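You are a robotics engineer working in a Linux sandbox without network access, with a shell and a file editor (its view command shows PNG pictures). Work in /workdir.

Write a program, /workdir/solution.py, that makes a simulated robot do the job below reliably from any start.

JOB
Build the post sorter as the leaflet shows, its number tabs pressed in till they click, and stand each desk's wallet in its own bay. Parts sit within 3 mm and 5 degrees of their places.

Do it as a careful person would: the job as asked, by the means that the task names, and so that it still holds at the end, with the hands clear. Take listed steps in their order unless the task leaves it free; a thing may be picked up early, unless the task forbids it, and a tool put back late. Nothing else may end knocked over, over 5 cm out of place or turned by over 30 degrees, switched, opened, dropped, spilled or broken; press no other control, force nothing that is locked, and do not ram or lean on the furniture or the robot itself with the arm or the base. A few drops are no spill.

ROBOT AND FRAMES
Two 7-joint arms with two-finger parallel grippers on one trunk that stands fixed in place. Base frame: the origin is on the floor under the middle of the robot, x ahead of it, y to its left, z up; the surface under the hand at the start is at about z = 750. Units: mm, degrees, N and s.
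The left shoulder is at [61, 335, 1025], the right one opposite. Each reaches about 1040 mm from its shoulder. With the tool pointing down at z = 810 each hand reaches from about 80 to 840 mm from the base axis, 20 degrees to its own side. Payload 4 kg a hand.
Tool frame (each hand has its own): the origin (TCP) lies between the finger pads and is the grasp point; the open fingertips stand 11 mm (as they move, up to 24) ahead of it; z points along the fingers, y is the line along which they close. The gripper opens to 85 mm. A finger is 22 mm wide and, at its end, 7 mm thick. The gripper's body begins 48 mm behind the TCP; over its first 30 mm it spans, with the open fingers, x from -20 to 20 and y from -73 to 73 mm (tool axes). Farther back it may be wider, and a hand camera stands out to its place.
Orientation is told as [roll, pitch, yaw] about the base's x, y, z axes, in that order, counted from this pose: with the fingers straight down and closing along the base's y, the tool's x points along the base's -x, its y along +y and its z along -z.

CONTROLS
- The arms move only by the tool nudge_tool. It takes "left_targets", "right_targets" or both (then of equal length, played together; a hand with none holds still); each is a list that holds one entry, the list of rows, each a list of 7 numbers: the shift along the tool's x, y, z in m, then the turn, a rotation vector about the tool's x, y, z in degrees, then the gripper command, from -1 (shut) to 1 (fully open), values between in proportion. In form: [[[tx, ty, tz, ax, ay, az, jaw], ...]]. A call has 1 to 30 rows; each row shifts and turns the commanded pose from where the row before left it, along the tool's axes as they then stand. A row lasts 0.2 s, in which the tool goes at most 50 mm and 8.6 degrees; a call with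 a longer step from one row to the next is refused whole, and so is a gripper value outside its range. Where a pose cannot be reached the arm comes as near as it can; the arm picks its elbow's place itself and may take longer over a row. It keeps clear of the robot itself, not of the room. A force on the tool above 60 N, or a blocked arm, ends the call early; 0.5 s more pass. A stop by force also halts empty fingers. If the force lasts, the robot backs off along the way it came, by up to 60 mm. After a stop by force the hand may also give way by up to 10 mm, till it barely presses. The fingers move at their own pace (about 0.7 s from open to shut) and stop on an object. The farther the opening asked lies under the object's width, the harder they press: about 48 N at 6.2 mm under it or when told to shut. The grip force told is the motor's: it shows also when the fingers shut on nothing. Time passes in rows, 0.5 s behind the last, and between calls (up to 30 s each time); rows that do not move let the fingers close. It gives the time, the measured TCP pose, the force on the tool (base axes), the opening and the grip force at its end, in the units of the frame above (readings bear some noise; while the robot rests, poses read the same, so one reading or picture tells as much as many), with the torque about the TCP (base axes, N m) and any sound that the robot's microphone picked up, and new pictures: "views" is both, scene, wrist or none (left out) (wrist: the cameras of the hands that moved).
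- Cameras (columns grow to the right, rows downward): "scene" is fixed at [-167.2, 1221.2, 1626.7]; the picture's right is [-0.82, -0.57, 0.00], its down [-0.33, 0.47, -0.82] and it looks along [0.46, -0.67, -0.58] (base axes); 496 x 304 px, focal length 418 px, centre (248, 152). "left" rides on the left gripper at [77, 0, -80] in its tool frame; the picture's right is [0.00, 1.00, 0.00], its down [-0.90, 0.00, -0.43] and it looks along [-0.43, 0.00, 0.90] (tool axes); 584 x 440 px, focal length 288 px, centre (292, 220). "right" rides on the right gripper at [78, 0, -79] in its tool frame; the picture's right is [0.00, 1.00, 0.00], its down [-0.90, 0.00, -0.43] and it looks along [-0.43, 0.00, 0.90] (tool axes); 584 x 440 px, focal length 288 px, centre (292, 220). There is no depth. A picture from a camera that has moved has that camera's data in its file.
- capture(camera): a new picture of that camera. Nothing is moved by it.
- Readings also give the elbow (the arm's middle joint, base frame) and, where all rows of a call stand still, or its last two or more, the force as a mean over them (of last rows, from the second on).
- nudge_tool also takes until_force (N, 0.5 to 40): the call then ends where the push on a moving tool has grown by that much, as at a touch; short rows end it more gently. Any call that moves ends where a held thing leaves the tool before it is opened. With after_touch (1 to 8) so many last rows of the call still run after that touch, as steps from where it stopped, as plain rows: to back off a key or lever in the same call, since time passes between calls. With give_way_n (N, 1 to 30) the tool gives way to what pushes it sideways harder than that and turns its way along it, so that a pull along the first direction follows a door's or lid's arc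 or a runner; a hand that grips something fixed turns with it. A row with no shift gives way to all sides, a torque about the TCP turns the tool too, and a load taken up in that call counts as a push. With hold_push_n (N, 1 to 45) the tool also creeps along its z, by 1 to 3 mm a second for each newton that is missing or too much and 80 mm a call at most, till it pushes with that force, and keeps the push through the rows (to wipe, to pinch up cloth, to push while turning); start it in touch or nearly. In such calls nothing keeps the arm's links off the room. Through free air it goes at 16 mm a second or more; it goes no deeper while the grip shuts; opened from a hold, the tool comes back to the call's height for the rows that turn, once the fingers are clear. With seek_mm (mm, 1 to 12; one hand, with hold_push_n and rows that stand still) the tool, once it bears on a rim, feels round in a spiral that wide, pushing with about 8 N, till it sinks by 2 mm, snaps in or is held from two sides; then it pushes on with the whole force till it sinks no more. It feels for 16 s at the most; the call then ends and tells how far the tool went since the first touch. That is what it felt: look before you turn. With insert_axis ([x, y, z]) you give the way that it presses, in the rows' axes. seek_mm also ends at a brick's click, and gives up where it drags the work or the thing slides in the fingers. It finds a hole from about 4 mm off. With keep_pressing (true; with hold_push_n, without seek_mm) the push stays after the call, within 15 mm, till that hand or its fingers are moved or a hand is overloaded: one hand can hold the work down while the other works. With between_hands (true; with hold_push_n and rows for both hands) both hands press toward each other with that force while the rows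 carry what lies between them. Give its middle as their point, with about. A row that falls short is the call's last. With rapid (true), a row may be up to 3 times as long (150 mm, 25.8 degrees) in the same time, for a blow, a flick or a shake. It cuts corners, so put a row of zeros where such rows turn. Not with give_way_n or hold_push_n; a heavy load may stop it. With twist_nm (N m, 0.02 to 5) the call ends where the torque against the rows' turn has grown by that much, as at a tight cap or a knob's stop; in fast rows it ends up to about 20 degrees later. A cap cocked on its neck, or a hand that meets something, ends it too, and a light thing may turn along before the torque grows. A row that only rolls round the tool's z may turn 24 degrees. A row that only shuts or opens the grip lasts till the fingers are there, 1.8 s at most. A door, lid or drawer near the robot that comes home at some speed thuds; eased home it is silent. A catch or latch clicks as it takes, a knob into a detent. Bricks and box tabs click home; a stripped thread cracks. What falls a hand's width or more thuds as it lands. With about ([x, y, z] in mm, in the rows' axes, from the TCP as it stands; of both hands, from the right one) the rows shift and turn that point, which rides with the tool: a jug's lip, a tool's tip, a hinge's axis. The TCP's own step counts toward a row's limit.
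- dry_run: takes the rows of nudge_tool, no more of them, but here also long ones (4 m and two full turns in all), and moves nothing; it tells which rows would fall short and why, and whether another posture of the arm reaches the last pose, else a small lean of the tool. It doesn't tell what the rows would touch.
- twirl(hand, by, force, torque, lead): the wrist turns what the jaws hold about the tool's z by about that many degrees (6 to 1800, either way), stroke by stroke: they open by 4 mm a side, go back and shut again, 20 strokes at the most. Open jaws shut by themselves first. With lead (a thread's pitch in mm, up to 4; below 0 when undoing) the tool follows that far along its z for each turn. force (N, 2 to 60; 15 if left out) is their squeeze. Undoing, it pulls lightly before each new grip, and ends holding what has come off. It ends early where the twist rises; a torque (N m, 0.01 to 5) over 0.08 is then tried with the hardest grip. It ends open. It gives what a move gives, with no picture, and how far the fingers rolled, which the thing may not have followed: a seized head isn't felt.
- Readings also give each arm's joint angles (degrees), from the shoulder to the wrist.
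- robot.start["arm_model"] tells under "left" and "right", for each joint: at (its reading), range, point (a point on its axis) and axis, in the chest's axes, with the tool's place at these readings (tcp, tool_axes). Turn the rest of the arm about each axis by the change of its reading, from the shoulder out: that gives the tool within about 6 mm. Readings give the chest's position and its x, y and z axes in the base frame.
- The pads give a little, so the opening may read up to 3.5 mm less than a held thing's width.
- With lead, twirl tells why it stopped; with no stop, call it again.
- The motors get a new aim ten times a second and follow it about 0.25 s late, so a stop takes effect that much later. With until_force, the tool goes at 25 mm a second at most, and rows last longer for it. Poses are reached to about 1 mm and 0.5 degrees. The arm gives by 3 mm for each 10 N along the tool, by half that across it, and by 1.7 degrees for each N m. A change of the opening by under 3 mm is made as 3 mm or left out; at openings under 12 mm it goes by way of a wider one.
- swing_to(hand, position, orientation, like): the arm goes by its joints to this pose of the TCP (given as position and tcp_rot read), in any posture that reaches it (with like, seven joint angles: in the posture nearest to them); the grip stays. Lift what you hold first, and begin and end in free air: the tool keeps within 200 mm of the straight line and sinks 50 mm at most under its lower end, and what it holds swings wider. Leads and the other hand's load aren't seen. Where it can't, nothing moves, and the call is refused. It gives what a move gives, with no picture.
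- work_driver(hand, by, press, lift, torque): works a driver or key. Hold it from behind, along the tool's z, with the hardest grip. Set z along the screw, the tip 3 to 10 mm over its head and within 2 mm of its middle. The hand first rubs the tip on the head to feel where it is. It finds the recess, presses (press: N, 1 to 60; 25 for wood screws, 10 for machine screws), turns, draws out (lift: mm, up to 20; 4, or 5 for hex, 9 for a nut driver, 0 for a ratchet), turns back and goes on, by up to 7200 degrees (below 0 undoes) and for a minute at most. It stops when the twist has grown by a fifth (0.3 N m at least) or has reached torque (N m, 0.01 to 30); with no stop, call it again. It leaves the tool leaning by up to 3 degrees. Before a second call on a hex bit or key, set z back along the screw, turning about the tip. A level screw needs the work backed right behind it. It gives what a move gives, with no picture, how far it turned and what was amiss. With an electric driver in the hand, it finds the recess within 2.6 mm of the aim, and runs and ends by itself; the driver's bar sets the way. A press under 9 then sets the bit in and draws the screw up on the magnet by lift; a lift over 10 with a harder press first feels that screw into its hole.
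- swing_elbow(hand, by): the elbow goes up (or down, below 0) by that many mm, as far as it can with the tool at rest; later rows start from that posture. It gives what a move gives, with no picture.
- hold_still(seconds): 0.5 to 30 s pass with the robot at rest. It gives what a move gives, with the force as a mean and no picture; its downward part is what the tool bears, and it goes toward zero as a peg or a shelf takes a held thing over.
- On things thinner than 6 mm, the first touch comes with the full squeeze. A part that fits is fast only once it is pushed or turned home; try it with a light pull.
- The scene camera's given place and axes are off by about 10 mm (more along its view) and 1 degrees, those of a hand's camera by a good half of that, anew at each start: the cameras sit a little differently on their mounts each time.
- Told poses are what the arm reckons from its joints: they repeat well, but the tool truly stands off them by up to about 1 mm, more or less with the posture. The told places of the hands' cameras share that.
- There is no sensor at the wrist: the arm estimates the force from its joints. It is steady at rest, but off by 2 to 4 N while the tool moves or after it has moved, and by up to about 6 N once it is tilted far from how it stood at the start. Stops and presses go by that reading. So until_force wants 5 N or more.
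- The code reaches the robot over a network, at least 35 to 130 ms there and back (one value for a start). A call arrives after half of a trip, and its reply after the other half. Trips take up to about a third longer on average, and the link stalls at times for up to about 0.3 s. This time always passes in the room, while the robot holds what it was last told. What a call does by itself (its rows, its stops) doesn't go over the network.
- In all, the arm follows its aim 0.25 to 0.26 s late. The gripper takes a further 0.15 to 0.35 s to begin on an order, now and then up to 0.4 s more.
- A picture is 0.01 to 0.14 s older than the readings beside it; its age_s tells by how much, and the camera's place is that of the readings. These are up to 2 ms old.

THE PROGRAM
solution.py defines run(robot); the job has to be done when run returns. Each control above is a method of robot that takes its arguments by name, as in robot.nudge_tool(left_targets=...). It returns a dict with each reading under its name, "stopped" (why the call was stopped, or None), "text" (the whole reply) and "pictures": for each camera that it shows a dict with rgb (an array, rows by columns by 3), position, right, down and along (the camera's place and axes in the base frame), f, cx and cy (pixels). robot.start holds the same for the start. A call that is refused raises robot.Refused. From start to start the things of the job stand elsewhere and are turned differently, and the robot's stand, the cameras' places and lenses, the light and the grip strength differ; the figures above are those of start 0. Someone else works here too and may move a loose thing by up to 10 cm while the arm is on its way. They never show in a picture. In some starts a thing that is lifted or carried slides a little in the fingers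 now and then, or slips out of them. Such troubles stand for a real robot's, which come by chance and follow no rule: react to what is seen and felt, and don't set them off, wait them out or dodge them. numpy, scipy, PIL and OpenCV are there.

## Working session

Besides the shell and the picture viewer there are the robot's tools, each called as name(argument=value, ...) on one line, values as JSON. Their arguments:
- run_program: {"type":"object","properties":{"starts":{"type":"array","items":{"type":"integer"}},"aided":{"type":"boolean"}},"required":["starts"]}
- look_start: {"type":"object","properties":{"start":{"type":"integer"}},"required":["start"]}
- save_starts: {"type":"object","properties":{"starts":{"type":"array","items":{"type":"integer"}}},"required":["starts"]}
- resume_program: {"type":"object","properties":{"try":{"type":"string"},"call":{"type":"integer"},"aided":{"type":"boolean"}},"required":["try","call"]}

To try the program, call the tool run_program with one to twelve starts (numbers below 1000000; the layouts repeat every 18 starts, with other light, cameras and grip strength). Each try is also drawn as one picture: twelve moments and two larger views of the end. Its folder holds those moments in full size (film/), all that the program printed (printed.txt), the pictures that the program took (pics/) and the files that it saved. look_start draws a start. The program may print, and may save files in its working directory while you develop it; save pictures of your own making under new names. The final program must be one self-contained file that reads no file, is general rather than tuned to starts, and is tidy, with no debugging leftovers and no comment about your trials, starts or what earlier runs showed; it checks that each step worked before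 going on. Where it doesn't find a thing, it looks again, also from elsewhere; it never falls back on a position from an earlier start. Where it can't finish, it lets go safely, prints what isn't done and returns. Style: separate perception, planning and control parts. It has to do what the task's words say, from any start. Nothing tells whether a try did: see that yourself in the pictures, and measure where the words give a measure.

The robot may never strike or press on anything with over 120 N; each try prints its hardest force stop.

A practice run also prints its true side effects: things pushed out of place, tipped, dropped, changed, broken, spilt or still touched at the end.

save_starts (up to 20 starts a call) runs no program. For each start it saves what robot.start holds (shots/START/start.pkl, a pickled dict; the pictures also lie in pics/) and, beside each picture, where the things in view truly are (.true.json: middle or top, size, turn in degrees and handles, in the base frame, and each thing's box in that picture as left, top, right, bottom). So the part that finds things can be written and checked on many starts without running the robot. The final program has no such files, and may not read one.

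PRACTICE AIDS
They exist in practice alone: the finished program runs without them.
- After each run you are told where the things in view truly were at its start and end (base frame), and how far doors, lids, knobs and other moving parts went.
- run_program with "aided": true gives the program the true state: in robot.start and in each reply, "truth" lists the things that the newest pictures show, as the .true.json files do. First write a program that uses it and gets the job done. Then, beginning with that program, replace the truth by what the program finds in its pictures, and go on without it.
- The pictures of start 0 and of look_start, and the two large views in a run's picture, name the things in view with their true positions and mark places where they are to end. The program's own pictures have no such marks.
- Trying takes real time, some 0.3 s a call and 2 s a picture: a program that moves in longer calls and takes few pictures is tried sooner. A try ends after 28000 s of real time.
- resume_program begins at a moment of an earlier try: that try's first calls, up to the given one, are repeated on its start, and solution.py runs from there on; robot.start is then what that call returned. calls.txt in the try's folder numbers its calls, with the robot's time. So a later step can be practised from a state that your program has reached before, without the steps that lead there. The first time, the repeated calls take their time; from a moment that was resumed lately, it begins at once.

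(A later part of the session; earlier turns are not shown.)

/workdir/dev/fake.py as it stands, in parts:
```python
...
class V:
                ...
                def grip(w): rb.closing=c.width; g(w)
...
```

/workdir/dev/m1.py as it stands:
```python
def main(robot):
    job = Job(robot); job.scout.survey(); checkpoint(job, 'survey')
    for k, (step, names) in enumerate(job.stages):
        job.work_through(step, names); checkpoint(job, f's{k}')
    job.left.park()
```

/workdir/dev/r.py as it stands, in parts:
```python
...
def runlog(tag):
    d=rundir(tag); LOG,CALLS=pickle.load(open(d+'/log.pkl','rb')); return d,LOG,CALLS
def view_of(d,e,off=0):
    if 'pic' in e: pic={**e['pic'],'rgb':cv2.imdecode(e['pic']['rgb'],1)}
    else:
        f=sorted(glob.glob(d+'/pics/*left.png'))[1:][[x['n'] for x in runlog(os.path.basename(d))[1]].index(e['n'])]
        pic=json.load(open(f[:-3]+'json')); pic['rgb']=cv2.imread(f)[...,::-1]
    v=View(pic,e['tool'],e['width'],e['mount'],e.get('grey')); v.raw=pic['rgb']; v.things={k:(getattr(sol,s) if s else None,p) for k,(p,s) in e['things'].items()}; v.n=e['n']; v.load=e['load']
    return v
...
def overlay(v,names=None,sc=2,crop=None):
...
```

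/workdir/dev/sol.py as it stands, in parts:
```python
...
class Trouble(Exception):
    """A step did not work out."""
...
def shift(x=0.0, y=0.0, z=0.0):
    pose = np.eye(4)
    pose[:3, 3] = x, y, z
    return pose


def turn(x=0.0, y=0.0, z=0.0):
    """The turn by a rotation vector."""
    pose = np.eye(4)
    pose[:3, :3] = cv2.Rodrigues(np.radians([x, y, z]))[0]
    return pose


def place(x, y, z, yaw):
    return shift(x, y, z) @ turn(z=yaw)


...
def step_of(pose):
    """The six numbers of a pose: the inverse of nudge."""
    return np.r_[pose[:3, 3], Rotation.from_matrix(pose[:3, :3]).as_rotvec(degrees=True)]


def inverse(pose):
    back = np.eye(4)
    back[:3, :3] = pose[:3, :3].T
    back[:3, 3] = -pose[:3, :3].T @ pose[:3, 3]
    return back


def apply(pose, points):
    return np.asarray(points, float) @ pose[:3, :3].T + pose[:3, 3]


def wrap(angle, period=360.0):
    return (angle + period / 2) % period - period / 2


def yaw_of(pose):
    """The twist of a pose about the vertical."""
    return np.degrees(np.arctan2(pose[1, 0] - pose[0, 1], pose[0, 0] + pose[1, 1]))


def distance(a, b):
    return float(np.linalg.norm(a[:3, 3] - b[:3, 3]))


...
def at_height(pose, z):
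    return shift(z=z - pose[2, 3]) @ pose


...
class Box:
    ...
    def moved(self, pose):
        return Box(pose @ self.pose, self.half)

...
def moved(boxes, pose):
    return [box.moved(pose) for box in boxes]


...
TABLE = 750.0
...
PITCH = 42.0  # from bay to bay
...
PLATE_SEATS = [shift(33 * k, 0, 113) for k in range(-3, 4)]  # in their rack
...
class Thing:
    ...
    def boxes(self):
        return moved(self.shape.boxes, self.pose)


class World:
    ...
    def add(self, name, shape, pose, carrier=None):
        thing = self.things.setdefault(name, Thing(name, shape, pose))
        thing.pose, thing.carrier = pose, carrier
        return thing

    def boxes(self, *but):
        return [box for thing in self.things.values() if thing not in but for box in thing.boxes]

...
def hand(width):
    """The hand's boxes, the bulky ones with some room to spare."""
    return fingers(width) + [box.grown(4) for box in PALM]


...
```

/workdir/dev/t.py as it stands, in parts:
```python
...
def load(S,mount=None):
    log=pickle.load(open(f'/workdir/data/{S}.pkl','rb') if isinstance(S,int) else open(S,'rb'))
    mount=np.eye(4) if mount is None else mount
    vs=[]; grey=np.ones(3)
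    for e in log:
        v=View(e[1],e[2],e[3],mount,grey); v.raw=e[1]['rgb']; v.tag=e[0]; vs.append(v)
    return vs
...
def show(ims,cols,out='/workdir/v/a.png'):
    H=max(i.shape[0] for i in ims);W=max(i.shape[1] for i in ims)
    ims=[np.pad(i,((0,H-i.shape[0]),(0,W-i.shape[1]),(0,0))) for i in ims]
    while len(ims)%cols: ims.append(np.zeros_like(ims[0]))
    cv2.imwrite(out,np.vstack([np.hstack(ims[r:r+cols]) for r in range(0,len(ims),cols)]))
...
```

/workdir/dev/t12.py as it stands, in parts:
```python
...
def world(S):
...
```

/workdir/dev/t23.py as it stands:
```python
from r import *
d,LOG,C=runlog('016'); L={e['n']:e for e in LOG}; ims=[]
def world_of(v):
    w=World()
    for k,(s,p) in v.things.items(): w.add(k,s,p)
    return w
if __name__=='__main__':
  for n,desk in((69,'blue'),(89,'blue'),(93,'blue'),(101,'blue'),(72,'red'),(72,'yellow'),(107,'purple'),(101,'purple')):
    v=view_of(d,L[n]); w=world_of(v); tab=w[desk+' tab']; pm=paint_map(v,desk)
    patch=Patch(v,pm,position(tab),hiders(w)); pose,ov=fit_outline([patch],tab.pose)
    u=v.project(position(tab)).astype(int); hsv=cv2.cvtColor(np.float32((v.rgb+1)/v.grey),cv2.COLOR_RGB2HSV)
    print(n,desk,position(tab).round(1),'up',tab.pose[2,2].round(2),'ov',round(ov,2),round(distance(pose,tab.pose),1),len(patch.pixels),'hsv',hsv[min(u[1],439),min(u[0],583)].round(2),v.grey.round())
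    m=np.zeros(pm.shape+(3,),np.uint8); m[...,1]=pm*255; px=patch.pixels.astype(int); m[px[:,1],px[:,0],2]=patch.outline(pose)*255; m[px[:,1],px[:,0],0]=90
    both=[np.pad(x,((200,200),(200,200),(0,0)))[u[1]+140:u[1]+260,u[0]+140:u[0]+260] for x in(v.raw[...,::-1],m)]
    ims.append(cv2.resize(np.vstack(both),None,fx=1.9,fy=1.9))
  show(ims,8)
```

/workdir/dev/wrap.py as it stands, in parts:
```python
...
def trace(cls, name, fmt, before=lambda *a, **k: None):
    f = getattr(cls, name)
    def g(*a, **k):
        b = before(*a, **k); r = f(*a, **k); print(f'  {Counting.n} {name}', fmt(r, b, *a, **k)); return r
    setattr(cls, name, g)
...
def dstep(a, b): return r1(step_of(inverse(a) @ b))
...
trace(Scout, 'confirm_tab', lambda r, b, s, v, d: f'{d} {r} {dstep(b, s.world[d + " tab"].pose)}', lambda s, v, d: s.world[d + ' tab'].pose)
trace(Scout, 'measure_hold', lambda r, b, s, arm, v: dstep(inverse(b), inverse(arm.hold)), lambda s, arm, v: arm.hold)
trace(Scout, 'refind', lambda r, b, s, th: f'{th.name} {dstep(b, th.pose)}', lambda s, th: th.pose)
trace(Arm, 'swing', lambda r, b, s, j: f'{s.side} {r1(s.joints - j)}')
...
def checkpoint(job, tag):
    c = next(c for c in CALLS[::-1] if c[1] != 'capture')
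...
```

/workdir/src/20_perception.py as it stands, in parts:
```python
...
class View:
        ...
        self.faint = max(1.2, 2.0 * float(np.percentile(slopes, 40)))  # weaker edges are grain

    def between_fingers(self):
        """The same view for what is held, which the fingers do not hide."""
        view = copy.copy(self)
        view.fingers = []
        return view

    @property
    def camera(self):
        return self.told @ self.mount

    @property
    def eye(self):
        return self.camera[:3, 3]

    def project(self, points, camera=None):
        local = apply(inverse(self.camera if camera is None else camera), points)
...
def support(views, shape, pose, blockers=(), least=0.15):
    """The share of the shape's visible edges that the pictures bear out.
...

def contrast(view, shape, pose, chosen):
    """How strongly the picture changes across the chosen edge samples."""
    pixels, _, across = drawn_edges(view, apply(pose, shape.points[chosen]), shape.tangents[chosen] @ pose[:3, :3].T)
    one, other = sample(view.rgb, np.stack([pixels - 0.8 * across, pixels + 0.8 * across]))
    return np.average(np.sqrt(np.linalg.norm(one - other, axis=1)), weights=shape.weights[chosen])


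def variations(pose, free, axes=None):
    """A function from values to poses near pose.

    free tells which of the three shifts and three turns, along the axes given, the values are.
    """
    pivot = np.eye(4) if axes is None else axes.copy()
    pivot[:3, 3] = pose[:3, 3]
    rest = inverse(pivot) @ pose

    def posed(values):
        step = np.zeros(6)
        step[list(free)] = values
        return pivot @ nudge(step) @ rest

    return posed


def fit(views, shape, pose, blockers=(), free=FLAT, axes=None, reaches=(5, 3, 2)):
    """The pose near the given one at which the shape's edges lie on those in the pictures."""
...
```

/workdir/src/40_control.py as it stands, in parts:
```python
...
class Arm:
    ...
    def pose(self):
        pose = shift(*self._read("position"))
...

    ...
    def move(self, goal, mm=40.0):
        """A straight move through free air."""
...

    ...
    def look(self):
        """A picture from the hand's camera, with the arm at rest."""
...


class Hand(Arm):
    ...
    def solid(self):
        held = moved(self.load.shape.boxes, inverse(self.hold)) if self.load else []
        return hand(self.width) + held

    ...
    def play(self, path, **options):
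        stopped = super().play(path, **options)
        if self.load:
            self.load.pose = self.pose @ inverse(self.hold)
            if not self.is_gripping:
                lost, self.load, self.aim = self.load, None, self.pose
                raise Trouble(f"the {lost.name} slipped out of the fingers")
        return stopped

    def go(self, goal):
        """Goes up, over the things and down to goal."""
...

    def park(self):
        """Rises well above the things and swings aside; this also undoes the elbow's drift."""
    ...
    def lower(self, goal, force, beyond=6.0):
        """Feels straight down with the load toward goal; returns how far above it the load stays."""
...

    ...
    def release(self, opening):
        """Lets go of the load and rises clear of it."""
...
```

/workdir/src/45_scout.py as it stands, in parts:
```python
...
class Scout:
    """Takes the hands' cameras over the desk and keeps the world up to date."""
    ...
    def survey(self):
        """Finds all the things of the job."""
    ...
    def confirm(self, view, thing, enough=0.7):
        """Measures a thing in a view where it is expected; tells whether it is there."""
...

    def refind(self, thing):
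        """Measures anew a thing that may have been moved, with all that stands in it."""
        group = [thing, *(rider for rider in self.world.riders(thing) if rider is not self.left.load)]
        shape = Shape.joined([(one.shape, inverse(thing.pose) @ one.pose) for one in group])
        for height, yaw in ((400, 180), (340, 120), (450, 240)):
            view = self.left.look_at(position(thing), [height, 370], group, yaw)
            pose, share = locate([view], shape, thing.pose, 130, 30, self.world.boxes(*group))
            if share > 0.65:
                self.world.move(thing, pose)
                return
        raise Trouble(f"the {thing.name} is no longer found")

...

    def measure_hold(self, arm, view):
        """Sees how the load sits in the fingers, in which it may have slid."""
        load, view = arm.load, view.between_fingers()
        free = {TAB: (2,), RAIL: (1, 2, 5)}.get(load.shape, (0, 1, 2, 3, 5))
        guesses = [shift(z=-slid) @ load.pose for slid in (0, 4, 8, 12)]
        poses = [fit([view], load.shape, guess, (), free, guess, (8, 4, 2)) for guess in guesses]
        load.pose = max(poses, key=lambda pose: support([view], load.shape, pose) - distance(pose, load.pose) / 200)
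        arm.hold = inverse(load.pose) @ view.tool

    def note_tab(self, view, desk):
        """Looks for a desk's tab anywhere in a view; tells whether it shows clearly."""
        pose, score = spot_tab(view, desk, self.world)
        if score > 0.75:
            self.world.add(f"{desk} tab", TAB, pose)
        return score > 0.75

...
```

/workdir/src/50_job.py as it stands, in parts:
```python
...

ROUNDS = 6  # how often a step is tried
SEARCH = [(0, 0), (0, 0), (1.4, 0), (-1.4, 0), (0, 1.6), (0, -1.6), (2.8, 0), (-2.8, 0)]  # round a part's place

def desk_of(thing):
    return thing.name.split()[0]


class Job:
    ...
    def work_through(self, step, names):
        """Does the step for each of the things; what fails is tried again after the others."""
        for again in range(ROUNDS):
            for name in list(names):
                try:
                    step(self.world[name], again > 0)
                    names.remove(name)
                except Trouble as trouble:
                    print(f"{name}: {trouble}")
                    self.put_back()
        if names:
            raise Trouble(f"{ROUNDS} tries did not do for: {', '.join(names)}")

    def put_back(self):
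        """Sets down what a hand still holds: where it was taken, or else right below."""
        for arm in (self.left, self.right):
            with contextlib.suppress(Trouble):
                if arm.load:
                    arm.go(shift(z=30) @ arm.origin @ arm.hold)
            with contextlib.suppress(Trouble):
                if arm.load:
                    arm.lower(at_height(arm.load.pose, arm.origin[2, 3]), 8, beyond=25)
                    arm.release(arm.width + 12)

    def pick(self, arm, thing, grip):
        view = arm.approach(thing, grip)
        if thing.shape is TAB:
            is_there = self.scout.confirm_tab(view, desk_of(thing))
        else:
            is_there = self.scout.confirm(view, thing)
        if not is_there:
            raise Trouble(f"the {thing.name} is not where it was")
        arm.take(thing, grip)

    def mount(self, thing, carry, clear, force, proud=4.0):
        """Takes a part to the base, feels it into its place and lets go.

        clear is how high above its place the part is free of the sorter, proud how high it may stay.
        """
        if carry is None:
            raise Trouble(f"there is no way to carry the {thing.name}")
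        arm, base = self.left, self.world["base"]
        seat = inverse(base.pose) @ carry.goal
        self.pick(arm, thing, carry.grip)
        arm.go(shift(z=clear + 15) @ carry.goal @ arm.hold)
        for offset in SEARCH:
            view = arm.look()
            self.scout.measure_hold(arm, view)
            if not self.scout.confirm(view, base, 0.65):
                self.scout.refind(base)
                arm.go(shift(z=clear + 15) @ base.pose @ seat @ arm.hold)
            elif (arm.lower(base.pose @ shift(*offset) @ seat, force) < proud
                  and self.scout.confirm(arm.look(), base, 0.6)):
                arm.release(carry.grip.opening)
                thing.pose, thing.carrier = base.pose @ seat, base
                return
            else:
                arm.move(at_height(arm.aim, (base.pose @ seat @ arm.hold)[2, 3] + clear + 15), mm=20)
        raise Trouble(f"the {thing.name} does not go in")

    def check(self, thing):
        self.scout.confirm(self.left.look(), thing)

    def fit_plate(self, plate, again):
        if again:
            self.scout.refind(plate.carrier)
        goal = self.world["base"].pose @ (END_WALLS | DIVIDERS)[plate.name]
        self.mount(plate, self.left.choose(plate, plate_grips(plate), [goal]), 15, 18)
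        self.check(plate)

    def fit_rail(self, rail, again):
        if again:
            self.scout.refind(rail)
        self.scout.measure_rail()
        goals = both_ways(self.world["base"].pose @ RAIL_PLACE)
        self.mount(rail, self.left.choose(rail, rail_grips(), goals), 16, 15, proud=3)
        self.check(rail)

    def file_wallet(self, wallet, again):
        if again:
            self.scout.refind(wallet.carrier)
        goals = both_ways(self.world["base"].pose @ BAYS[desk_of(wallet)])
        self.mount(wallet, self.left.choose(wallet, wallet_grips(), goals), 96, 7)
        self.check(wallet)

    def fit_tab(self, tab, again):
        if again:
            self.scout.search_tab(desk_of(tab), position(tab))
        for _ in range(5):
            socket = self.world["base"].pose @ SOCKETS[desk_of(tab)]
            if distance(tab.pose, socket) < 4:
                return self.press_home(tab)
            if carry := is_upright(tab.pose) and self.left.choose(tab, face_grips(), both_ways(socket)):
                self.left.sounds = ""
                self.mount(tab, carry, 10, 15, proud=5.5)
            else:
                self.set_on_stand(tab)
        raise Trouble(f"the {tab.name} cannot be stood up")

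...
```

```bash
cd /workdir && python3 - <<'P'
import re
def sub(f,a,b,cnt=1):
    s=open(f).read(); assert a in s,(f,a); open(f,'w').write(s.replace(a,b,cnt))
def cut(f,a,b,new=''):
    s=open(f).read(); i=s.index(a); j=s.index(b,i); open(f,'w').write(s[:i]+new+s[j:])
# perception: drop the in-hand matching
cut('src/20_perception.py','    def between_fingers','    @property\n    def camera')
cut('src/20_perception.py','def contrast(','def variations(')
cut('src/45_scout.py','    def measure_hold','    def note_tab')
sub('src/45_scout.py','''    def refind(self, thing):''','''    def confirm_in_rack(self, view, thing):
        """The same for a wall or wallet in its slot, in which it may lean."""
        blockers, foot = self.world.boxes(thing), shift(z=thing.pose[2, 3] - TABLE - 10)
        upright = place(*apply(thing.pose @ inverse(foot), (0, 0, 0)), yaw_of(thing.pose))
        poses = [fit([view], thing.shape, upright @ foot, blockers)]
        poses += [fit([view], thing.shape, upright @ turn(y=lean) @ foot, blockers, (1, 5), upright)
                  for lean in np.arange(-7, 7.1, 0.7) if abs(lean) > 1]
        shares = [support([view], thing.shape, pose, blockers) for pose in poses]
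        best = np.argmax(shares) if max(shares) > shares[0] + 0.05 else 0
        if shares[best] > 0.7:
            thing.pose = poses[best]
        return shares[best] > 0.7

    def refind(self, thing):''')
sub('src/40_control.py','''                lost, self.load, self.aim = self.load, None, self.pose
''','''                lost, self.load, self.aim = self.load, None, self.pose
                fallen = at_height(lost.pose, self.origin[2, 3])
                lost.pose = self.origin if distance(fallen, self.origin) < 30 else fallen
''')
sub('src/40_control.py','''        held = moved(self.load.shape.boxes, inverse(self.hold)) if self.load else []
        return hand(self.width) + held''','''        held = moved(self.load.shape.boxes, inverse(self.hold)) if self.load else []
        return hand(self.width) + held''')
cut('src/50_job.py','ROUNDS = 6','def desk_of','''ROUNDS = 3  # how often the things left over from a step are gone through
SEARCH = [(0, 0), (0, 0), (1.4, 0), (-1.4, 0), (0, 1.6), (0, -1.6), (2.8, 0), (-2.8, 0)]  # round a place


@dataclass
class Seating:
    """How a kind of part goes into its place."""
    depth: float  # from its first touch to its place
    ledge: tuple  # a shift from its place by which it comes to rest at that first touch
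    force: float
    proud: float = 2.5  # how high above its place it may stay


PLATE_SEATING = Seating(14.1, (7, 0), 18)
RAIL_SEATING = Seating(16, (8, -14), 15)
TAB_SEATING = Seating(10, (0, -6), 15, proud=5.5)  # it stays on its catch until it is pressed
WALLET_SEATING = Seating(95.2, (PITCH / 2, 0), 7, proud=9)


''')
cut('src/50_job.py','        for again in range(ROUNDS):','    def put_back','''        tried = set()
        for name in 2 * ROUNDS * [None] and [name for _ in range(ROUNDS) for name in names for _ in range(2)]:
            if name in names:
                try:
                    step(self.world[name], name in tried)
                    names.remove(name)
                except Trouble as trouble:
                    print(f"{name}: {trouble}")
                    tried.add(name)
                    self.put_back()
        if names:
            raise Trouble(f"no try did for: {', '.join(names)}")

''')
sub('src/50_job.py','2 * ROUNDS * [None] and ','')
cut('src/50_job.py','        else:\n            is_there = self.scout.confirm(view, thing)','        if not is_there','''        elif thing.carrier:
            is_there = self.scout.confirm_in_rack(view, thing)
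        else:
            is_there = self.scout.confirm(view, thing)
''')
cut('src/50_job.py','    def mount(','    def check(','''    def mount(self, thing, carry, seating):
        """Takes a part to the base, feels it into its place and lets go."""
        if carry is None:
            raise Trouble(f"there is no way to carry the {thing.name}")
        arm, base = self.left, self.world["base"]
        seat = inverse(base.pose) @ carry.goal
        self.pick(arm, thing, carry.grip)
        arm.sounds = ""
        for offset in SEARCH:
            self.hover(seat, seating)
            above = arm.lower(base.pose @ shift(*offset) @ seat, seating.force)
            if "snap" in arm.sounds or above < seating.proud and self.scout.confirm(arm.look(), base, 0.6):
                arm.release(carry.grip.opening)
                thing.pose, thing.carrier = base.pose @ seat, base
                return
            if abs(above - seating.depth) > 1.5:
                self.gauge(seat, seating)
        raise Trouble(f"the {thing.name} does not go in")

    def hover(self, seat, seating):
        """Holds the load over its place on the base, and measures the base from there."""
        arm, base = self.left, self.world["base"]
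        for _ in range(3):
            tool = shift(z=seating.depth + 18) @ base.pose @ seat @ arm.hold
            if np.linalg.norm((tool - arm.aim)[:2, 3]) < 25:
                arm.move(at_height(arm.aim, tool[2, 3]), mm=20)
            else:
                arm.go(tool)
            if self.scout.confirm(arm.look(), base, 0.65):
                return
            self.scout.refind(base)
        raise Trouble("the base does not show clearly")

    def gauge(self, seat, seating):
        """Feels how far the load has slid down in the fingers, by resting it beside its place."""
        arm, base = self.left, self.world["base"]
        self.hover(seat, seating)
        slid = arm.lower(base.pose @ shift(*seating.ledge, seating.depth) @ seat, 6)
        if -4 < slid < 17:
            arm.hold = inverse(seat) @ shift(z=slid) @ seat @ arm.hold

''')
sub('src/50_job.py','[goal]), 15, 18)','[goal]), PLATE_SEATING)')
sub('src/50_job.py','goals), 16, 15, proud=3)','goals), RAIL_SEATING)')
sub('src/50_job.py','goals), 96, 7)','goals), WALLET_SEATING)')
sub('src/50_job.py','''                self.left.sounds = ""
                self.mount(tab, carry, 10, 15, proud=5.5)''','''                self.mount(tab, carry, TAB_SEATING)''')
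cut('dev/wrap.py',"trace(Scout, 'measure_hold'","trace(Scout, 'refind'","trace(Scout, 'confirm_in_rack', lambda r, b, s, v, th: f'{th.name} {r} {dstep(b, th.pose)} sup {support([v], th.shape, th.pose, s.world.boxes(th)):.2f}', lambda s, v, th: th.pose)\n")
open('dev/m1.py','w').write('''def main(robot):
    job = Job(robot); job.scout.survey(); checkpoint(job, 'survey')
    for k, (step, names) in enumerate(job.stages):
        try: job.work_through(step, names)
        except Trouble as e: print('STAGE', e)
        checkpoint(job, f's{k}')
    job.left.park(); job.right.park()
''')
P
./build.sh dev/wrap.py dev/m1.py && cd dev && cat > t27.py <<'P'
from t23 import *
for tag,ns in (('018_start0',None),):
    d,LOG,C=runlog(tag)
    for e in LOG:
        if 60<e['n']<200 and not e['load'] and abs(e['width']-20)<3:
            v=view_of(d,e); w=world_of(v); sc=Scout(w,None,None)
            rack=w['rack of walls']
            names=[k for k in w.things if 'divider' in k or 'end wall' in k]
            # thing under the tool
            for k,seat in [(k,s) for k in names for s in PLATE_SEATS]:
                pass
            th=min((w[k] for k in names),key=lambda t:np.linalg.norm((t.pose-v.tool)[:2,3]))
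            if np.linalg.norm(th.pose[:2,3]-rack.pose[:2,3])>120: continue
            p=th.pose; t=time.time(); r=sc.confirm_in_rack(v,th); print(e['n'],th.name,r,step_of(inverse(p)@th.pose).round(1),round(time.time()-t,2))
P
python3 t27.py
```

```text
69 left end wall True [-0.4  0.1  0.   0.   0.   0. ] 0.29
89 right end wall True [-0.1  0.2  0.   0.   0.   0. ] 0.28
110 divider 1 True [ 0.   0.3  0.   0.   0.  -0.1] 0.27
128 divider 2 True [-0.2  0.1  0.   0.   0.  -0.1] 0.27
137 divider 4 True [-0.1 -0.1  0.   0.   0.  -0.1] 0.27
157 divider 5 True [-0.1  0.3  0.   0.   0.  -0.1] 0.29
175 divider 3 True [ 0.3 -0.9  0.   0.   0.  -0.1] 0.29
178 divider 2 False [0. 0. 0. 0. 0. 0.] 0.25
181 divider 3 True [-0.4 -1.2  0.   0.   0.  -0. ] 0.28
184 divider 3 True [-0.1 -1.2  0.   0.   0.  -0. ] 0.3
187 divider 2 False [0. 0. 0. 0. 0. 0.] 0.28
190 divider 3 True [0.2 0.1 0.  0.  0.  0. ] 0.3
193 divider 3 True [-0.1 -0.1  0.   0.   0.   0. ] 0.29
196 divider 2 False [0. 0. 0. 0. 0. 0.] 0.27
199 divider 3 True [-0.5 -1.1  0.   0.   0.  -0. ] 0.31
```

```bash
cd /workdir/dev && cat > t27.py <<'P'
from t23 import *
d,LOG,C=runlog('018_start0'); L={e['n']:e for e in LOG}
p0=L[128]['things']['divider 2'][0]; ims=[]
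for n in (175,178,181,184):
    v=view_of(d,L[n]); w=world_of(v); sc=Scout(w,None,None); w['divider 2'].pose=p0
    for k in ('divider 2','divider 3'):
        th=w[k]; p=th.pose; r=sc.confirm_in_rack(v,th); print(n,k,r,step_of(inverse(p)@th.pose).round(1),round(support([v],th.shape,th.pose,w.boxes(th)),2),v.tool[:3,3].round())
        v.things[k]=(th.shape,th.pose)
    ims.append(overlay(v,['divider 2','divider 3'],1.2))
show(ims,2)
P
python3 t27.py
```

```text
175 divider 2 True [-7.5 -1.9 -0.3  0.  -4.2  0.2] 0.8 [ 452.  565. 1055.]
175 divider 3 True [ 0.3 -0.9  0.   0.   0.  -0.1] 0.88 [ 452.  565. 1055.]
178 divider 2 True [-8.8 -0.5 -0.4 -0.  -4.9 -0.3] 0.81 [ 520.  595. 1032.]
178 divider 3 True [-0.3 -1.1  0.   0.   0.  -0.1] 0.8 [ 520.  595. 1032.]
181 divider 2 True [-8.8 -0.9 -0.4 -0.  -4.9 -0.2] 0.74 [ 451.  564. 1056.]
181 divider 3 True [-0.4 -1.2  0.   0.   0.  -0. ] 0.81 [ 451.  564. 1056.]
184 divider 2 True [-8.8 -0.9 -0.4 -0.  -4.9 -0.2] 0.86 [ 451.  564. 1056.]
184 divider 3 True [-0.1 -1.2  0.   0.   0.  -0. ] 0.81 [ 451.  564. 1056.]
```

View /workdir/v/a.png

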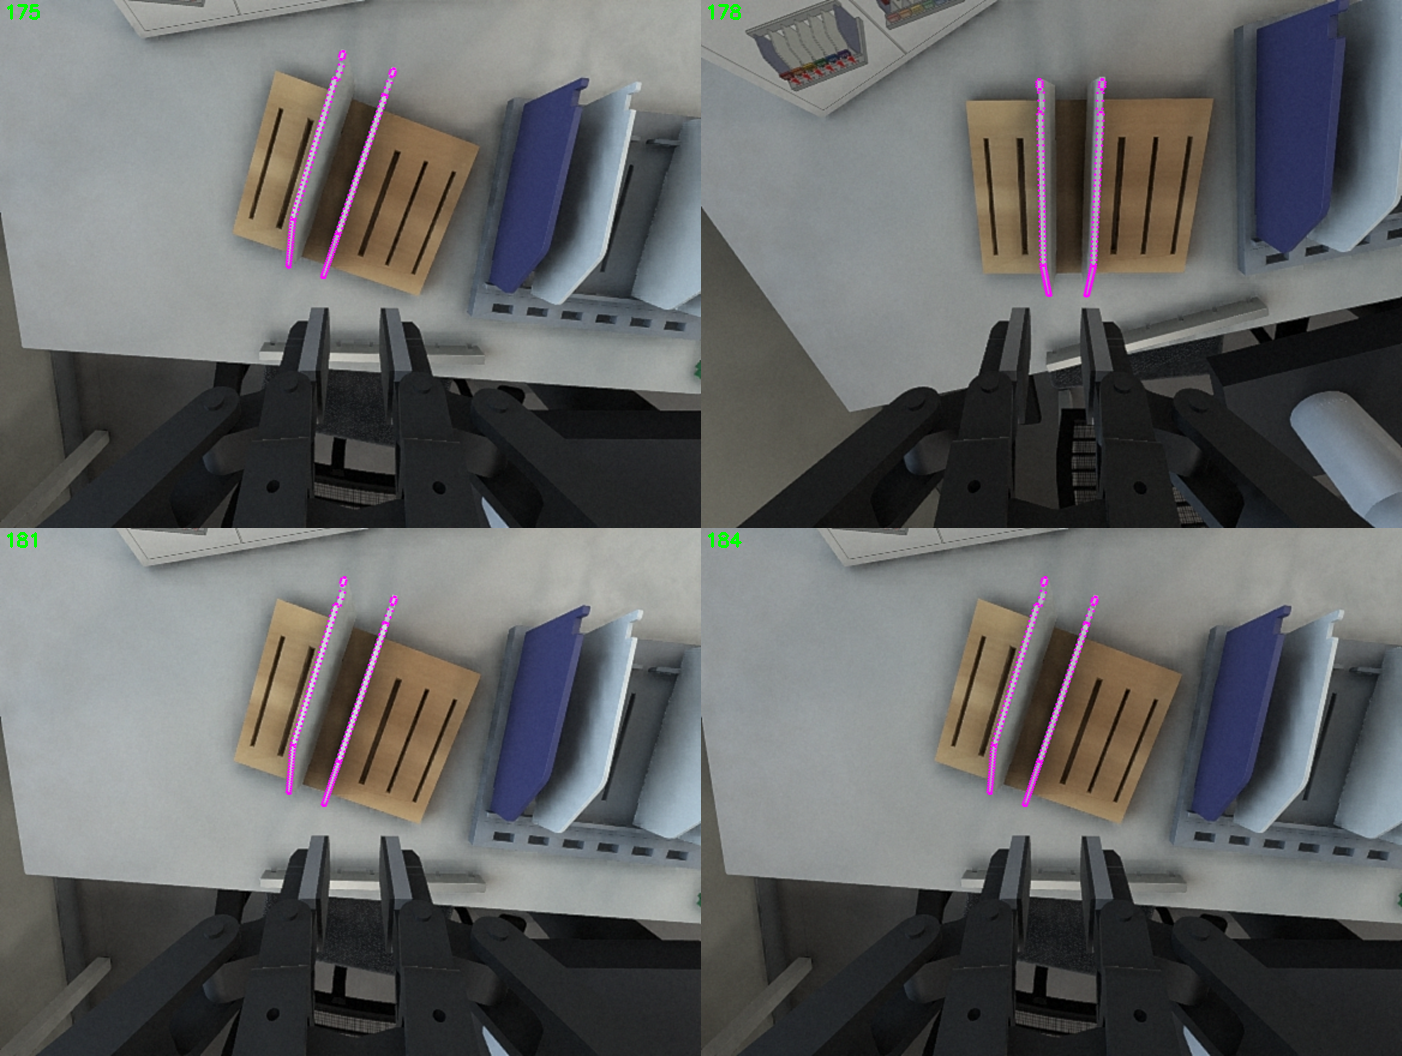

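run_program(starts=[0,4])

```text
start 0: the program ran to its end; ended at 3258 s after 2098 calls; force stops 0; side effects: sorter tab0 on the floor; picture: runs/019_start0/film.png
truly, at the start (base frame, mm): sorter base middle [463.0, 272.0, 766.0], turned -96.0 degrees; bay divider middle [543.0, 659.0, 809.0], turned -109.0 degrees; end wall middle [532.0, 628.0, 809.0], turned -109.0 degrees; bay divider middle [521.0, 597.0, 809.0], turned -109.0 degrees; bay divider middle [510.0, 566.0, 809.0], turned -109.0 degrees; end wall middle [500.0, 534.0, 809.0], turned -109.0 degrees; bay divider middle [489.0, 503.0, 809.0], turned -109.0 degrees; bay divider middle [478.0, 472.0, 809.0], turned -109.0 degrees; comb rail middle [305.0, 543.0, 763.0], turned -91.0 degrees; red post wallet middle [518.0, -39.0, 811.0], turned -93.0 degrees; orange post wallet middle [514.0, -115.0, 811.0], turned -93.0 degrees; yellow post wallet middle [525.0, 75.0, 811.0], turned -93.0 degrees; green post wallet middle [516.0, -77.0, 811.0], turned -93.0 degrees; blue post wallet middle [522.0, 37.0, 811.0], turned -93.0 degrees; purple post wallet middle [520.0, -1.0, 811.0], turned -93.0 degrees; red number tab middle [435.0, -204.0, 757.0], turned -156.0 degrees
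truly, at the end (base frame, mm): sorter base middle [463.0, 272.0, 766.0], turned -96.0 degrees; bay divider middle [492.0, 353.0, 811.0], turned -96.0 degrees; end wall middle [497.0, 395.0, 811.0], turned -96.0 degrees; bay divider middle [488.0, 311.0, 811.0], turned -96.0 degrees; bay divider middle [479.0, 228.0, 811.0], turned -96.0 degrees; end wall middle [471.0, 144.0, 811.0], turned -96.0 degrees; bay divider middle [483.0, 269.0, 811.0], turned -96.0 degrees; bay divider middle [479.0, 466.0, 809.0], turned -109.0 degrees; comb rail middle [566.0, 261.0, 862.0], turned -96.0 degrees; red post wallet middle [534.0, 13.0, 787.0], turned 168.0 degrees; orange post wallet middle [476.0, 330.0, 827.0], turned -96.0 degrees; yellow post wallet middle [472.0, 292.0, 827.0], turned -96.0 degrees; green post wallet middle [468.0, 250.0, 827.0], turned -96.0 degrees; blue post wallet middle [463.0, 209.0, 827.0], turned -96.0 degrees; purple post wallet middle [458.0, 164.0, 827.0], turned -96.0 degrees; orange number tab middle [362.0, 346.0, 777.0], turned -96.0 degrees
ab was not found
red tab: the red tab was not found
yellow tab: the yellow tab is not where it was
yellow tab: the yellow tab is not where it was
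green tab: the green tab is not where it was
green tab: the green tab is not where it was
purple tab: the purple tab is not where it was
purple tab: the purple tab is not where it was
STAGE no try did for: red tab, yellow tab, green tab, purple tab
red wallet: the red wallet does not go in
red wallet: the red wallet does not go in
red wallet: the red wallet does not go in
red wallet: the red wallet does not go in
red wallet: the red wallet slipped out of the fingers
red wallet: the rack of wallets is no longer found
STAGE no try did for: red wallet
real 5328 calls 2098 {'nudge_tool': 4507, 'swing_to': 223, 'capture': 227}

start 4: the program ran to its end; ended at 2932 s after 2013 calls; force stops 0; side effects: none; picture: runs/019_start4/film.png
truly, at the start (base frame, mm): sorter base middle [629.0, 325.0, 766.0], turned 2.0 degrees; bay divider middle [603.0, 694.0, 809.0], turned -92.0 degrees; end wall middle [602.0, 661.0, 809.0], turned -92.0 degrees; bay divider middle [601.0, 629.0, 809.0], turned -92.0 degrees; bay divider middle [600.0, 596.0, 809.0], turned -92.0 degrees; end wall middle [599.0, 563.0, 809.0], turned -92.0 degrees; bay divider middle [598.0, 530.0, 809.0], turned -92.0 degrees; bay divider middle [597.0, 497.0, 809.0], turned -92.0 degrees; comb rail middle [406.0, 594.0, 763.0], turned -90.0 degrees; red post wallet middle [707.0, -44.0, 811.0], turned -92.0 degrees; orange post wallet middle [705.0, -120.0, 811.0], turned -92.0 degrees; yellow post wallet middle [712.0, 70.0, 811.0], turned -92.0 degrees; green post wallet middle [706.0, -82.0, 811.0], turned -92.0 degrees; blue post wallet middle [710.0, 32.0, 811.0], turned -92.0 degrees; purple post wallet middle [709.0, -6.0, 811.0], turned -92.0 degrees; red number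 tab middle [510.0, -101.0, 757.0], turned -166.0 degrees
truly, at the end (base frame, mm): sorter base middle [629.0, 326.0, 766.0], turned 2.0 degrees; bay divider middle [586.0, 345.0, 811.0], turned 2.0 degrees; end wall middle [754.0, 350.0, 811.0], turned 2.0 degrees; bay divider middle [544.0, 344.0, 811.0], turned 2.0 degrees; bay divider middle [628.0, 347.0, 811.0], turned 2.0 degrees; end wall middle [502.0, 343.0, 811.0], turned 2.0 degrees; bay divider middle [670.0, 348.0, 811.0], turned 2.0 degrees; bay divider middle [600.0, 497.0, 809.0], turned -92.0 degrees; comb rail middle [408.0, 595.0, 763.0], turned -91.0 degrees; red post wallet middle [522.0, 329.0, 827.0], turned -178.0 degrees; orange post wallet middle [564.0, 330.0, 827.0], turned 2.0 degrees; yellow post wallet middle [607.0, 332.0, 827.0], turned -178.0 degrees; green post wallet middle [650.0, 334.0, 827.0], turned -178.0 degrees; blue post wallet middle [691.0, 335.0, 827.0], turned -178.0 degrees; purple post wallet middle [716.0, -7.0, 824.0], turned -92.0 degrees; red number tab middle [527.0, 215.0, 777.0], turned -178.0 degrees
STAGE no try did for: rail
green tab: the green tab is not where it was
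purple tab: the purple tab does not click
purple tab: the purple tab does not click
purple tab: the purple tab does not click
purple tab: the purple tab does not click
purple tab: the purple tab does not click
purple tab: the purple tab does not click
STAGE no try did for: purple tab
purple wallet: the purple wallet does not go in
purple wallet: the purple wallet is not where it was
purple wallet: the purple wallet is not where it was
purple wallet: the purple wallet does not go in
purple wallet: the purple wallet is not where it was
purple wallet: the purple wallet is not where it was
STAGE no try did for: purple wallet
real 5229 calls 2013 {'nudge_tool': 4780, 'swing_to': 42, 'capture': 216}
```

```bash
cd /workdir; grep -v "confirm base True" runs/019_start4/trace.txt | cut -c1-150 | sed -n 1,110p
```

```text
  2 swing right [1.6, 0.1, 2.7, -0.2, -1.0, 0.3, 1.1]
  51 swing left [0.7, 0.0, 1.4, 0.0, -0.6, 0.0, 0.6]
== checkpoint survey call 62 t=115.7
  66 swing right [0.7, 0.0, 1.2, -0.1, -0.4, 0.1, 0.5]
  69 confirm_in_rack left end wall True [0.4, -0.0, 0.0, 0.0, 0.0, 0.1] sup 0.87
  71 take left end wall left tilt 0 w 6.0/6.0 cost 0 off [-0.7, 0.0, 0.2, -0.0, -0.2, -0.0] t=136
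  78 lower above 0.4 err [-0.0, -1.1, 0.4, 0.1, 0.0, 0.1] F [-0.5, -1.8, 15.0] 
  84 confirm left end wall True [0.1, -0.2, 0.0, 0.0, 0.0, 0.1] sup 0.92
  89 confirm_in_rack right end wall True [0.6, 0.2, 0.0, 0.0, 0.0, 0.1] sup 0.88
  91 take right end wall left tilt 0 w 6.0/6.0 cost 0 off [0.4, -0.0, -0.6, -0.0, -0.2, 0.0] t=162
  98 lower above 0.2 err [0.2, -1.0, 0.2, 0.1, -0.1, 0.0] F [-2.0, -2.6, 9.7] 
  104 confirm right end wall True [0.2, -1.0, 0.0, 0.0, 0.0, 0.1] sup 0.98
== checkpoint s0 call 103 t=177.9
  110 confirm_in_rack divider 1 True [0.3, 0.1, 0.0, 0.0, 0.0, -0.0] sup 0.86
  112 take divider 1 left tilt 0 w 4.0/4.0 cost 0 off [-0.2, 0.0, -0.6, 0.0, 0.0, 0.0] t=192
  119 lower above 0.5 err [0.6, -0.4, 0.5, 0.1, 0.1, -0.2] F [-2.2, -3.1, 12.4] 
  125 confirm divider 1 True [0.1, -0.5, 0.0, 0.0, 0.0, 0.1] sup 0.84
  130 confirm_in_rack divider 2 True [0.5, 0.2, 0.0, 0.0, 0.0, -0.1] sup 0.90
  132 take divider 2 left tilt 0 w 4.0/4.0 cost 0 off [0.1, -0.0, 0.2, -0.0, -0.1, 0.0] t=219
  139 lower above 0.6 err [0.4, -0.9, 0.6, 0.2, -0.1, -0.0] F [-0.1, -0.5, 9.8] 
  145 confirm divider 2 True [0.1, -0.8, 0.0, 0.0, 0.0, 0.0] sup 0.88
  150 confirm_in_rack divider 3 True [0.2, 0.2, 0.0, 0.0, 0.0, 0.0] sup 0.83
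  152 take divider 3 left tilt 0 w 4.0/4.0 cost 0 off [-0.4, 0.0, -0.5, 0.0, -0.1, 0.0] t=245
  158 lower above 0.5 err [0.6, -0.4, 0.5, 0.1, 0.0, 0.0] F [-2.3, -3.5, 12.3] 
  164 confirm divider 3 True [0.5, -0.7, 0.0, 0.0, 0.0, 0.1] sup 0.93
  169 confirm_in_rack divider 4 True [0.3, 0.3, 0.0, 0.0, 0.0, 0.0] sup 0.93
  171 take divider 4 left tilt 0 w 4.0/4.0 cost 0 off [-0.5, -0.0, -0.4, -0.0, -0.1, -0.0] t=271
  178 lower above 0.5 err [0.4, -0.5, 0.5, 0.0, -0.0, -0.0] F [0.0, -0.4, 10.3] 
  184 confirm divider 4 True [0.3, -0.8, 0.0, 0.0, 0.0, 0.1] sup 0.91
  189 confirm_in_rack divider 5 True [0.2, 0.4, 0.0, 0.0, 0.0, -0.0] sup 0.87
  191 take divider 5 left tilt 0 w 4.0/4.0 cost 0 off [-0.1, -0.0, 0.3, 0.0, 0.1, 0.0] t=297
  196 confirm base False [0.0, 0.0, 0.0, 0.0, 0.0, 0.0] sup 0.50
  200 refind base [0.1, -0.2, 0.0, 0.0, 0.0, -0.0]
  204 confirm base False [0.0, 0.0, 0.0, 0.0, 0.0, 0.0] sup 0.51
  208 refind base [-0.3, 0.3, 0.0, 0.0, 0.0, 0.0]
  212 confirm base False [0.0, 0.0, 0.0, 0.0, 0.0, 0.0] sup 0.44
  216 refind base [0.1, -0.1, 0.0, 0.0, 0.0, -0.0]
divider 5: the base does not show clearly
  220 lower above 0.0 err [0.4, 1.0, -0.0, 0.0, -0.1, -0.0] F [1.8, 0.8, 3.3] 
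  225 refind rack of walls [0.3, -0.4, 0.0, 0.0, 0.0, 0.1]
  229 confirm_in_rack divider 5 True [-0.4, 0.0, 0.0, -0.2, 0.2, -0.2] sup 0.84
  231 take divider 5 left tilt 0 w 4.0/4.0 cost 0 off [0.5, 0.0, -0.1, 0.0, -0.1, -0.0] t=355
  236 confirm base False [0.0, 0.0, 0.0, 0.0, 0.0, 0.0] sup 0.37
  240 refind base [-0.1, 0.1, 0.0, 0.0, 0.0, 0.0]
  244 confirm base False [0.0, 0.0, 0.0, 0.0, 0.0, 0.0] sup 0.35
  248 refind base [0.2, -0.2, 0.0, 0.0, 0.0, -0.0]
  252 confirm base False [0.0, 0.0, 0.0, 0.0, 0.0, 0.0] sup 0.46
  256 refind base [0.2, -0.2, 0.0, 0.0, 0.0, 0.0]
divider 5: the base does not show clearly
  260 lower above 0.2 err [-0.1, 0.0, 0.2, -0.1, -0.1, -0.0] F [0.7, -0.8, 2.0] 
  265 refind rack of walls [-0.3, 0.3, 0.0, 0.0, 0.0, 0.0]
  269 confirm_in_rack divider 5 True [-0.1, -0.3, -0.0, -0.0, -0.1, -0.0] sup 0.93
  271 take divider 5 left tilt 0 w 4.0/4.0 cost 0 off [0.3, 0.0, 0.1, 0.0, -0.2, 0.0] t=416
  276 confirm base False [0.0, 0.0, 0.0, 0.0, 0.0, 0.0] sup 0.42
  280 refind base [-0.2, 0.4, 0.0, 0.0, 0.0, -0.0]
  284 confirm base False [0.0, 0.0, 0.0, 0.0, 0.0, 0.0] sup 0.44
  288 refind base [0.1, -0.1, 0.0, 0.0, 0.0, 0.0]
  292 confirm base False [0.0, 0.0, 0.0, 0.0, 0.0, 0.0] sup 0.37
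  296 refind base [-0.1, -0.1, 0.0, 0.0, 0.0, -0.0]
divider 5: the base does not show clearly
  300 lower above 0.3 err [-0.4, 0.4, 0.3, 0.2, 0.1, -0.0] F [1.0, -0.8, 2.6] 
  305 refind rack of walls [0.1, 0.0, 0.0, 0.0, 0.0, 0.1]
  309 confirm_in_rack divider 5 True [0.2, -1.1, 0.0, -0.1, 0.0, 0.0] sup 0.93
  311 take divider 5 left tilt 0 w 4.0/4.0 cost 0 off [-0.4, 0.0, -0.1, -0.0, 0.1, 0.0] t=477
  316 confirm base False [0.0, 0.0, 0.0, 0.0, 0.0, 0.0] sup 0.43
  320 refind base [-0.1, 0.0, 0.0, 0.0, 0.0, -0.0]
  324 confirm base False [0.0, 0.0, 0.0, 0.0, 0.0, 0.0] sup 0.50
  328 refind base [0.1, 0.1, 0.0, 0.0, 0.0, 0.0]
  332 confirm base False [0.0, 0.0, 0.0, 0.0, 0.0, 0.0] sup 0.48
  336 refind base [-0.0, -0.0, 0.0, 0.0, 0.0, -0.0]
divider 5: the base does not show clearly
  340 lower above 0.0 err [-0.2, 0.4, -0.0, -0.1, -0.0, -0.0] F [0.4, -1.0, 2.8] 
  345 refind rack of walls [0.0, 0.1, 0.0, 0.0, 0.0, -0.0]
  349 confirm_in_rack divider 5 True [-0.0, 0.5, -0.0, -0.2, 0.0, 0.0] sup 0.91
  351 take divider 5 left tilt 0 w 4.0/4.0 cost 0 off [0.6, 0.0, 0.1, 0.0, -0.1, -0.0] t=537
  356 confirm base False [0.0, 0.0, 0.0, 0.0, 0.0, 0.0] sup 0.43
  360 refind base [0.1, -0.1, 0.0, 0.0, 0.0, 0.0]
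  364 confirm base False [0.0, 0.0, 0.0, 0.0, 0.0, 0.0] sup 0.37
  368 refind base [-0.1, 0.2, 0.0, 0.0, 0.0, 0.0]
  372 confirm base False [0.0, 0.0, 0.0, 0.0, 0.0, 0.0] sup 0.54
  376 refind base [0.2, 0.2, 0.0, 0.0, 0.0, -0.0]
divider 5: the base does not show clearly
  380 lower above -0.1 err [0.1, 0.6, -0.1, -0.1, -0.1, 0.0] F [1.1, -0.4, 2.4] 
  385 refind rack of walls [0.2, -0.0, 0.0, 0.0, 0.0, 0.0]
  389 confirm_in_rack divider 5 True [0.1, -0.9, -0.0, -0.0, 0.1, -0.0] sup 0.93
  391 take divider 5 left tilt 0 w 4.0/4.0 cost 0 off [-0.8, -0.0, -1.6, 0.0, 0.0, 0.0] t=599
  396 confirm base False [0.0, 0.0, 0.0, 0.0, 0.0, 0.0] sup 0.34
  400 refind base [-0.2, -0.3, 0.0, 0.0, 0.0, 0.0]
  404 confirm base False [0.0, 0.0, 0.0, 0.0, 0.0, 0.0] sup 0.27
  408 refind base [0.0, 0.2, 0.0, 0.0, 0.0, -0.0]
  412 confirm base False [0.0, 0.0, 0.0, 0.0, 0.0, 0.0] sup 0.39
  416 refind base [0.0, -0.0, 0.0, 0.0, 0.0, 0.0]
divider 5: the base does not show clearly
  420 lower above -0.2 err [0.1, 0.2, -0.2, -0.1, -0.1, -0.0] F [3.7, 0.0, 1.0] 
STAGE no try did for: divider 5
== checkpoint s1 call 422 t=648.1
  432 confirm rail True [-0.2, -0.4, 0.0, 0.0, 0.0, -0.1] sup 0.99
  434 take rail left tilt 0 w 12.0/12.0 cost 2 off [-0.7, 0.0, -0.4, 0.0, 0.1, 0.0] t=668
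  442 lower above 8.0 err [-1.5, -0.2, 8.0, -0.1, 0.1, -0.2] F [3.1, -0.8, -0.2] 
  447 lower above 0.1 err [-1.2, 0.1, 0.1, 0.0, 0.1, -0.1] F [2.4, -1.7, 1.1] 
  452 lower above -0.1 err [-1.0, 1.2, -0.2, 0.0, 0.2, -0.0] F [4.1, -2.5, 7.4] 
  454 confirm base False [0.0, 0.0, 0.0, 0.0, 0.0, 0.0] sup 0.41
  459 lower above -0.2 err [-0.8, -0.1, -0.3, 0.0, 0.2, -0.3] F [0.5, -1.1, -1.4] 
  464 lower above 0.3 err [-1.2, 1.3, 0.2, -0.0, 0.2, 0.1] F [-0.1, -3.5, 8.1] 
  466 confirm base False [0.0, 0.0, 0.0, 0.0, 0.0, 0.0] sup 0.24
  471 lower above 0.2 err [-0.9, 0.6, 0.2, 0.0, 0.1, -0.1] F [2.3, -1.5, -0.9] 
  476 lower above 7.9 err [-1.0, 1.3, 7.8, -0.0, 0.3, 0.0] F [1.2, -1.9, -0.2] 
  481 lower above -0.2 err [-0.7, 0.1, -0.3, 0.0, 0.2, -0.1] F [1.2, 0.0, 0.5] 
  486 lower above 8.3 err [-1.5, 0.5, 8.2, 0.0, 0.3, -0.0] F [1.3, -1.2, 0.8] 
  491 lower above 0.4 err [-1.0, 0.5, 0.3, 0.0, 0.2, -0.1] F [1.3, -0.4, -0.4] 
```

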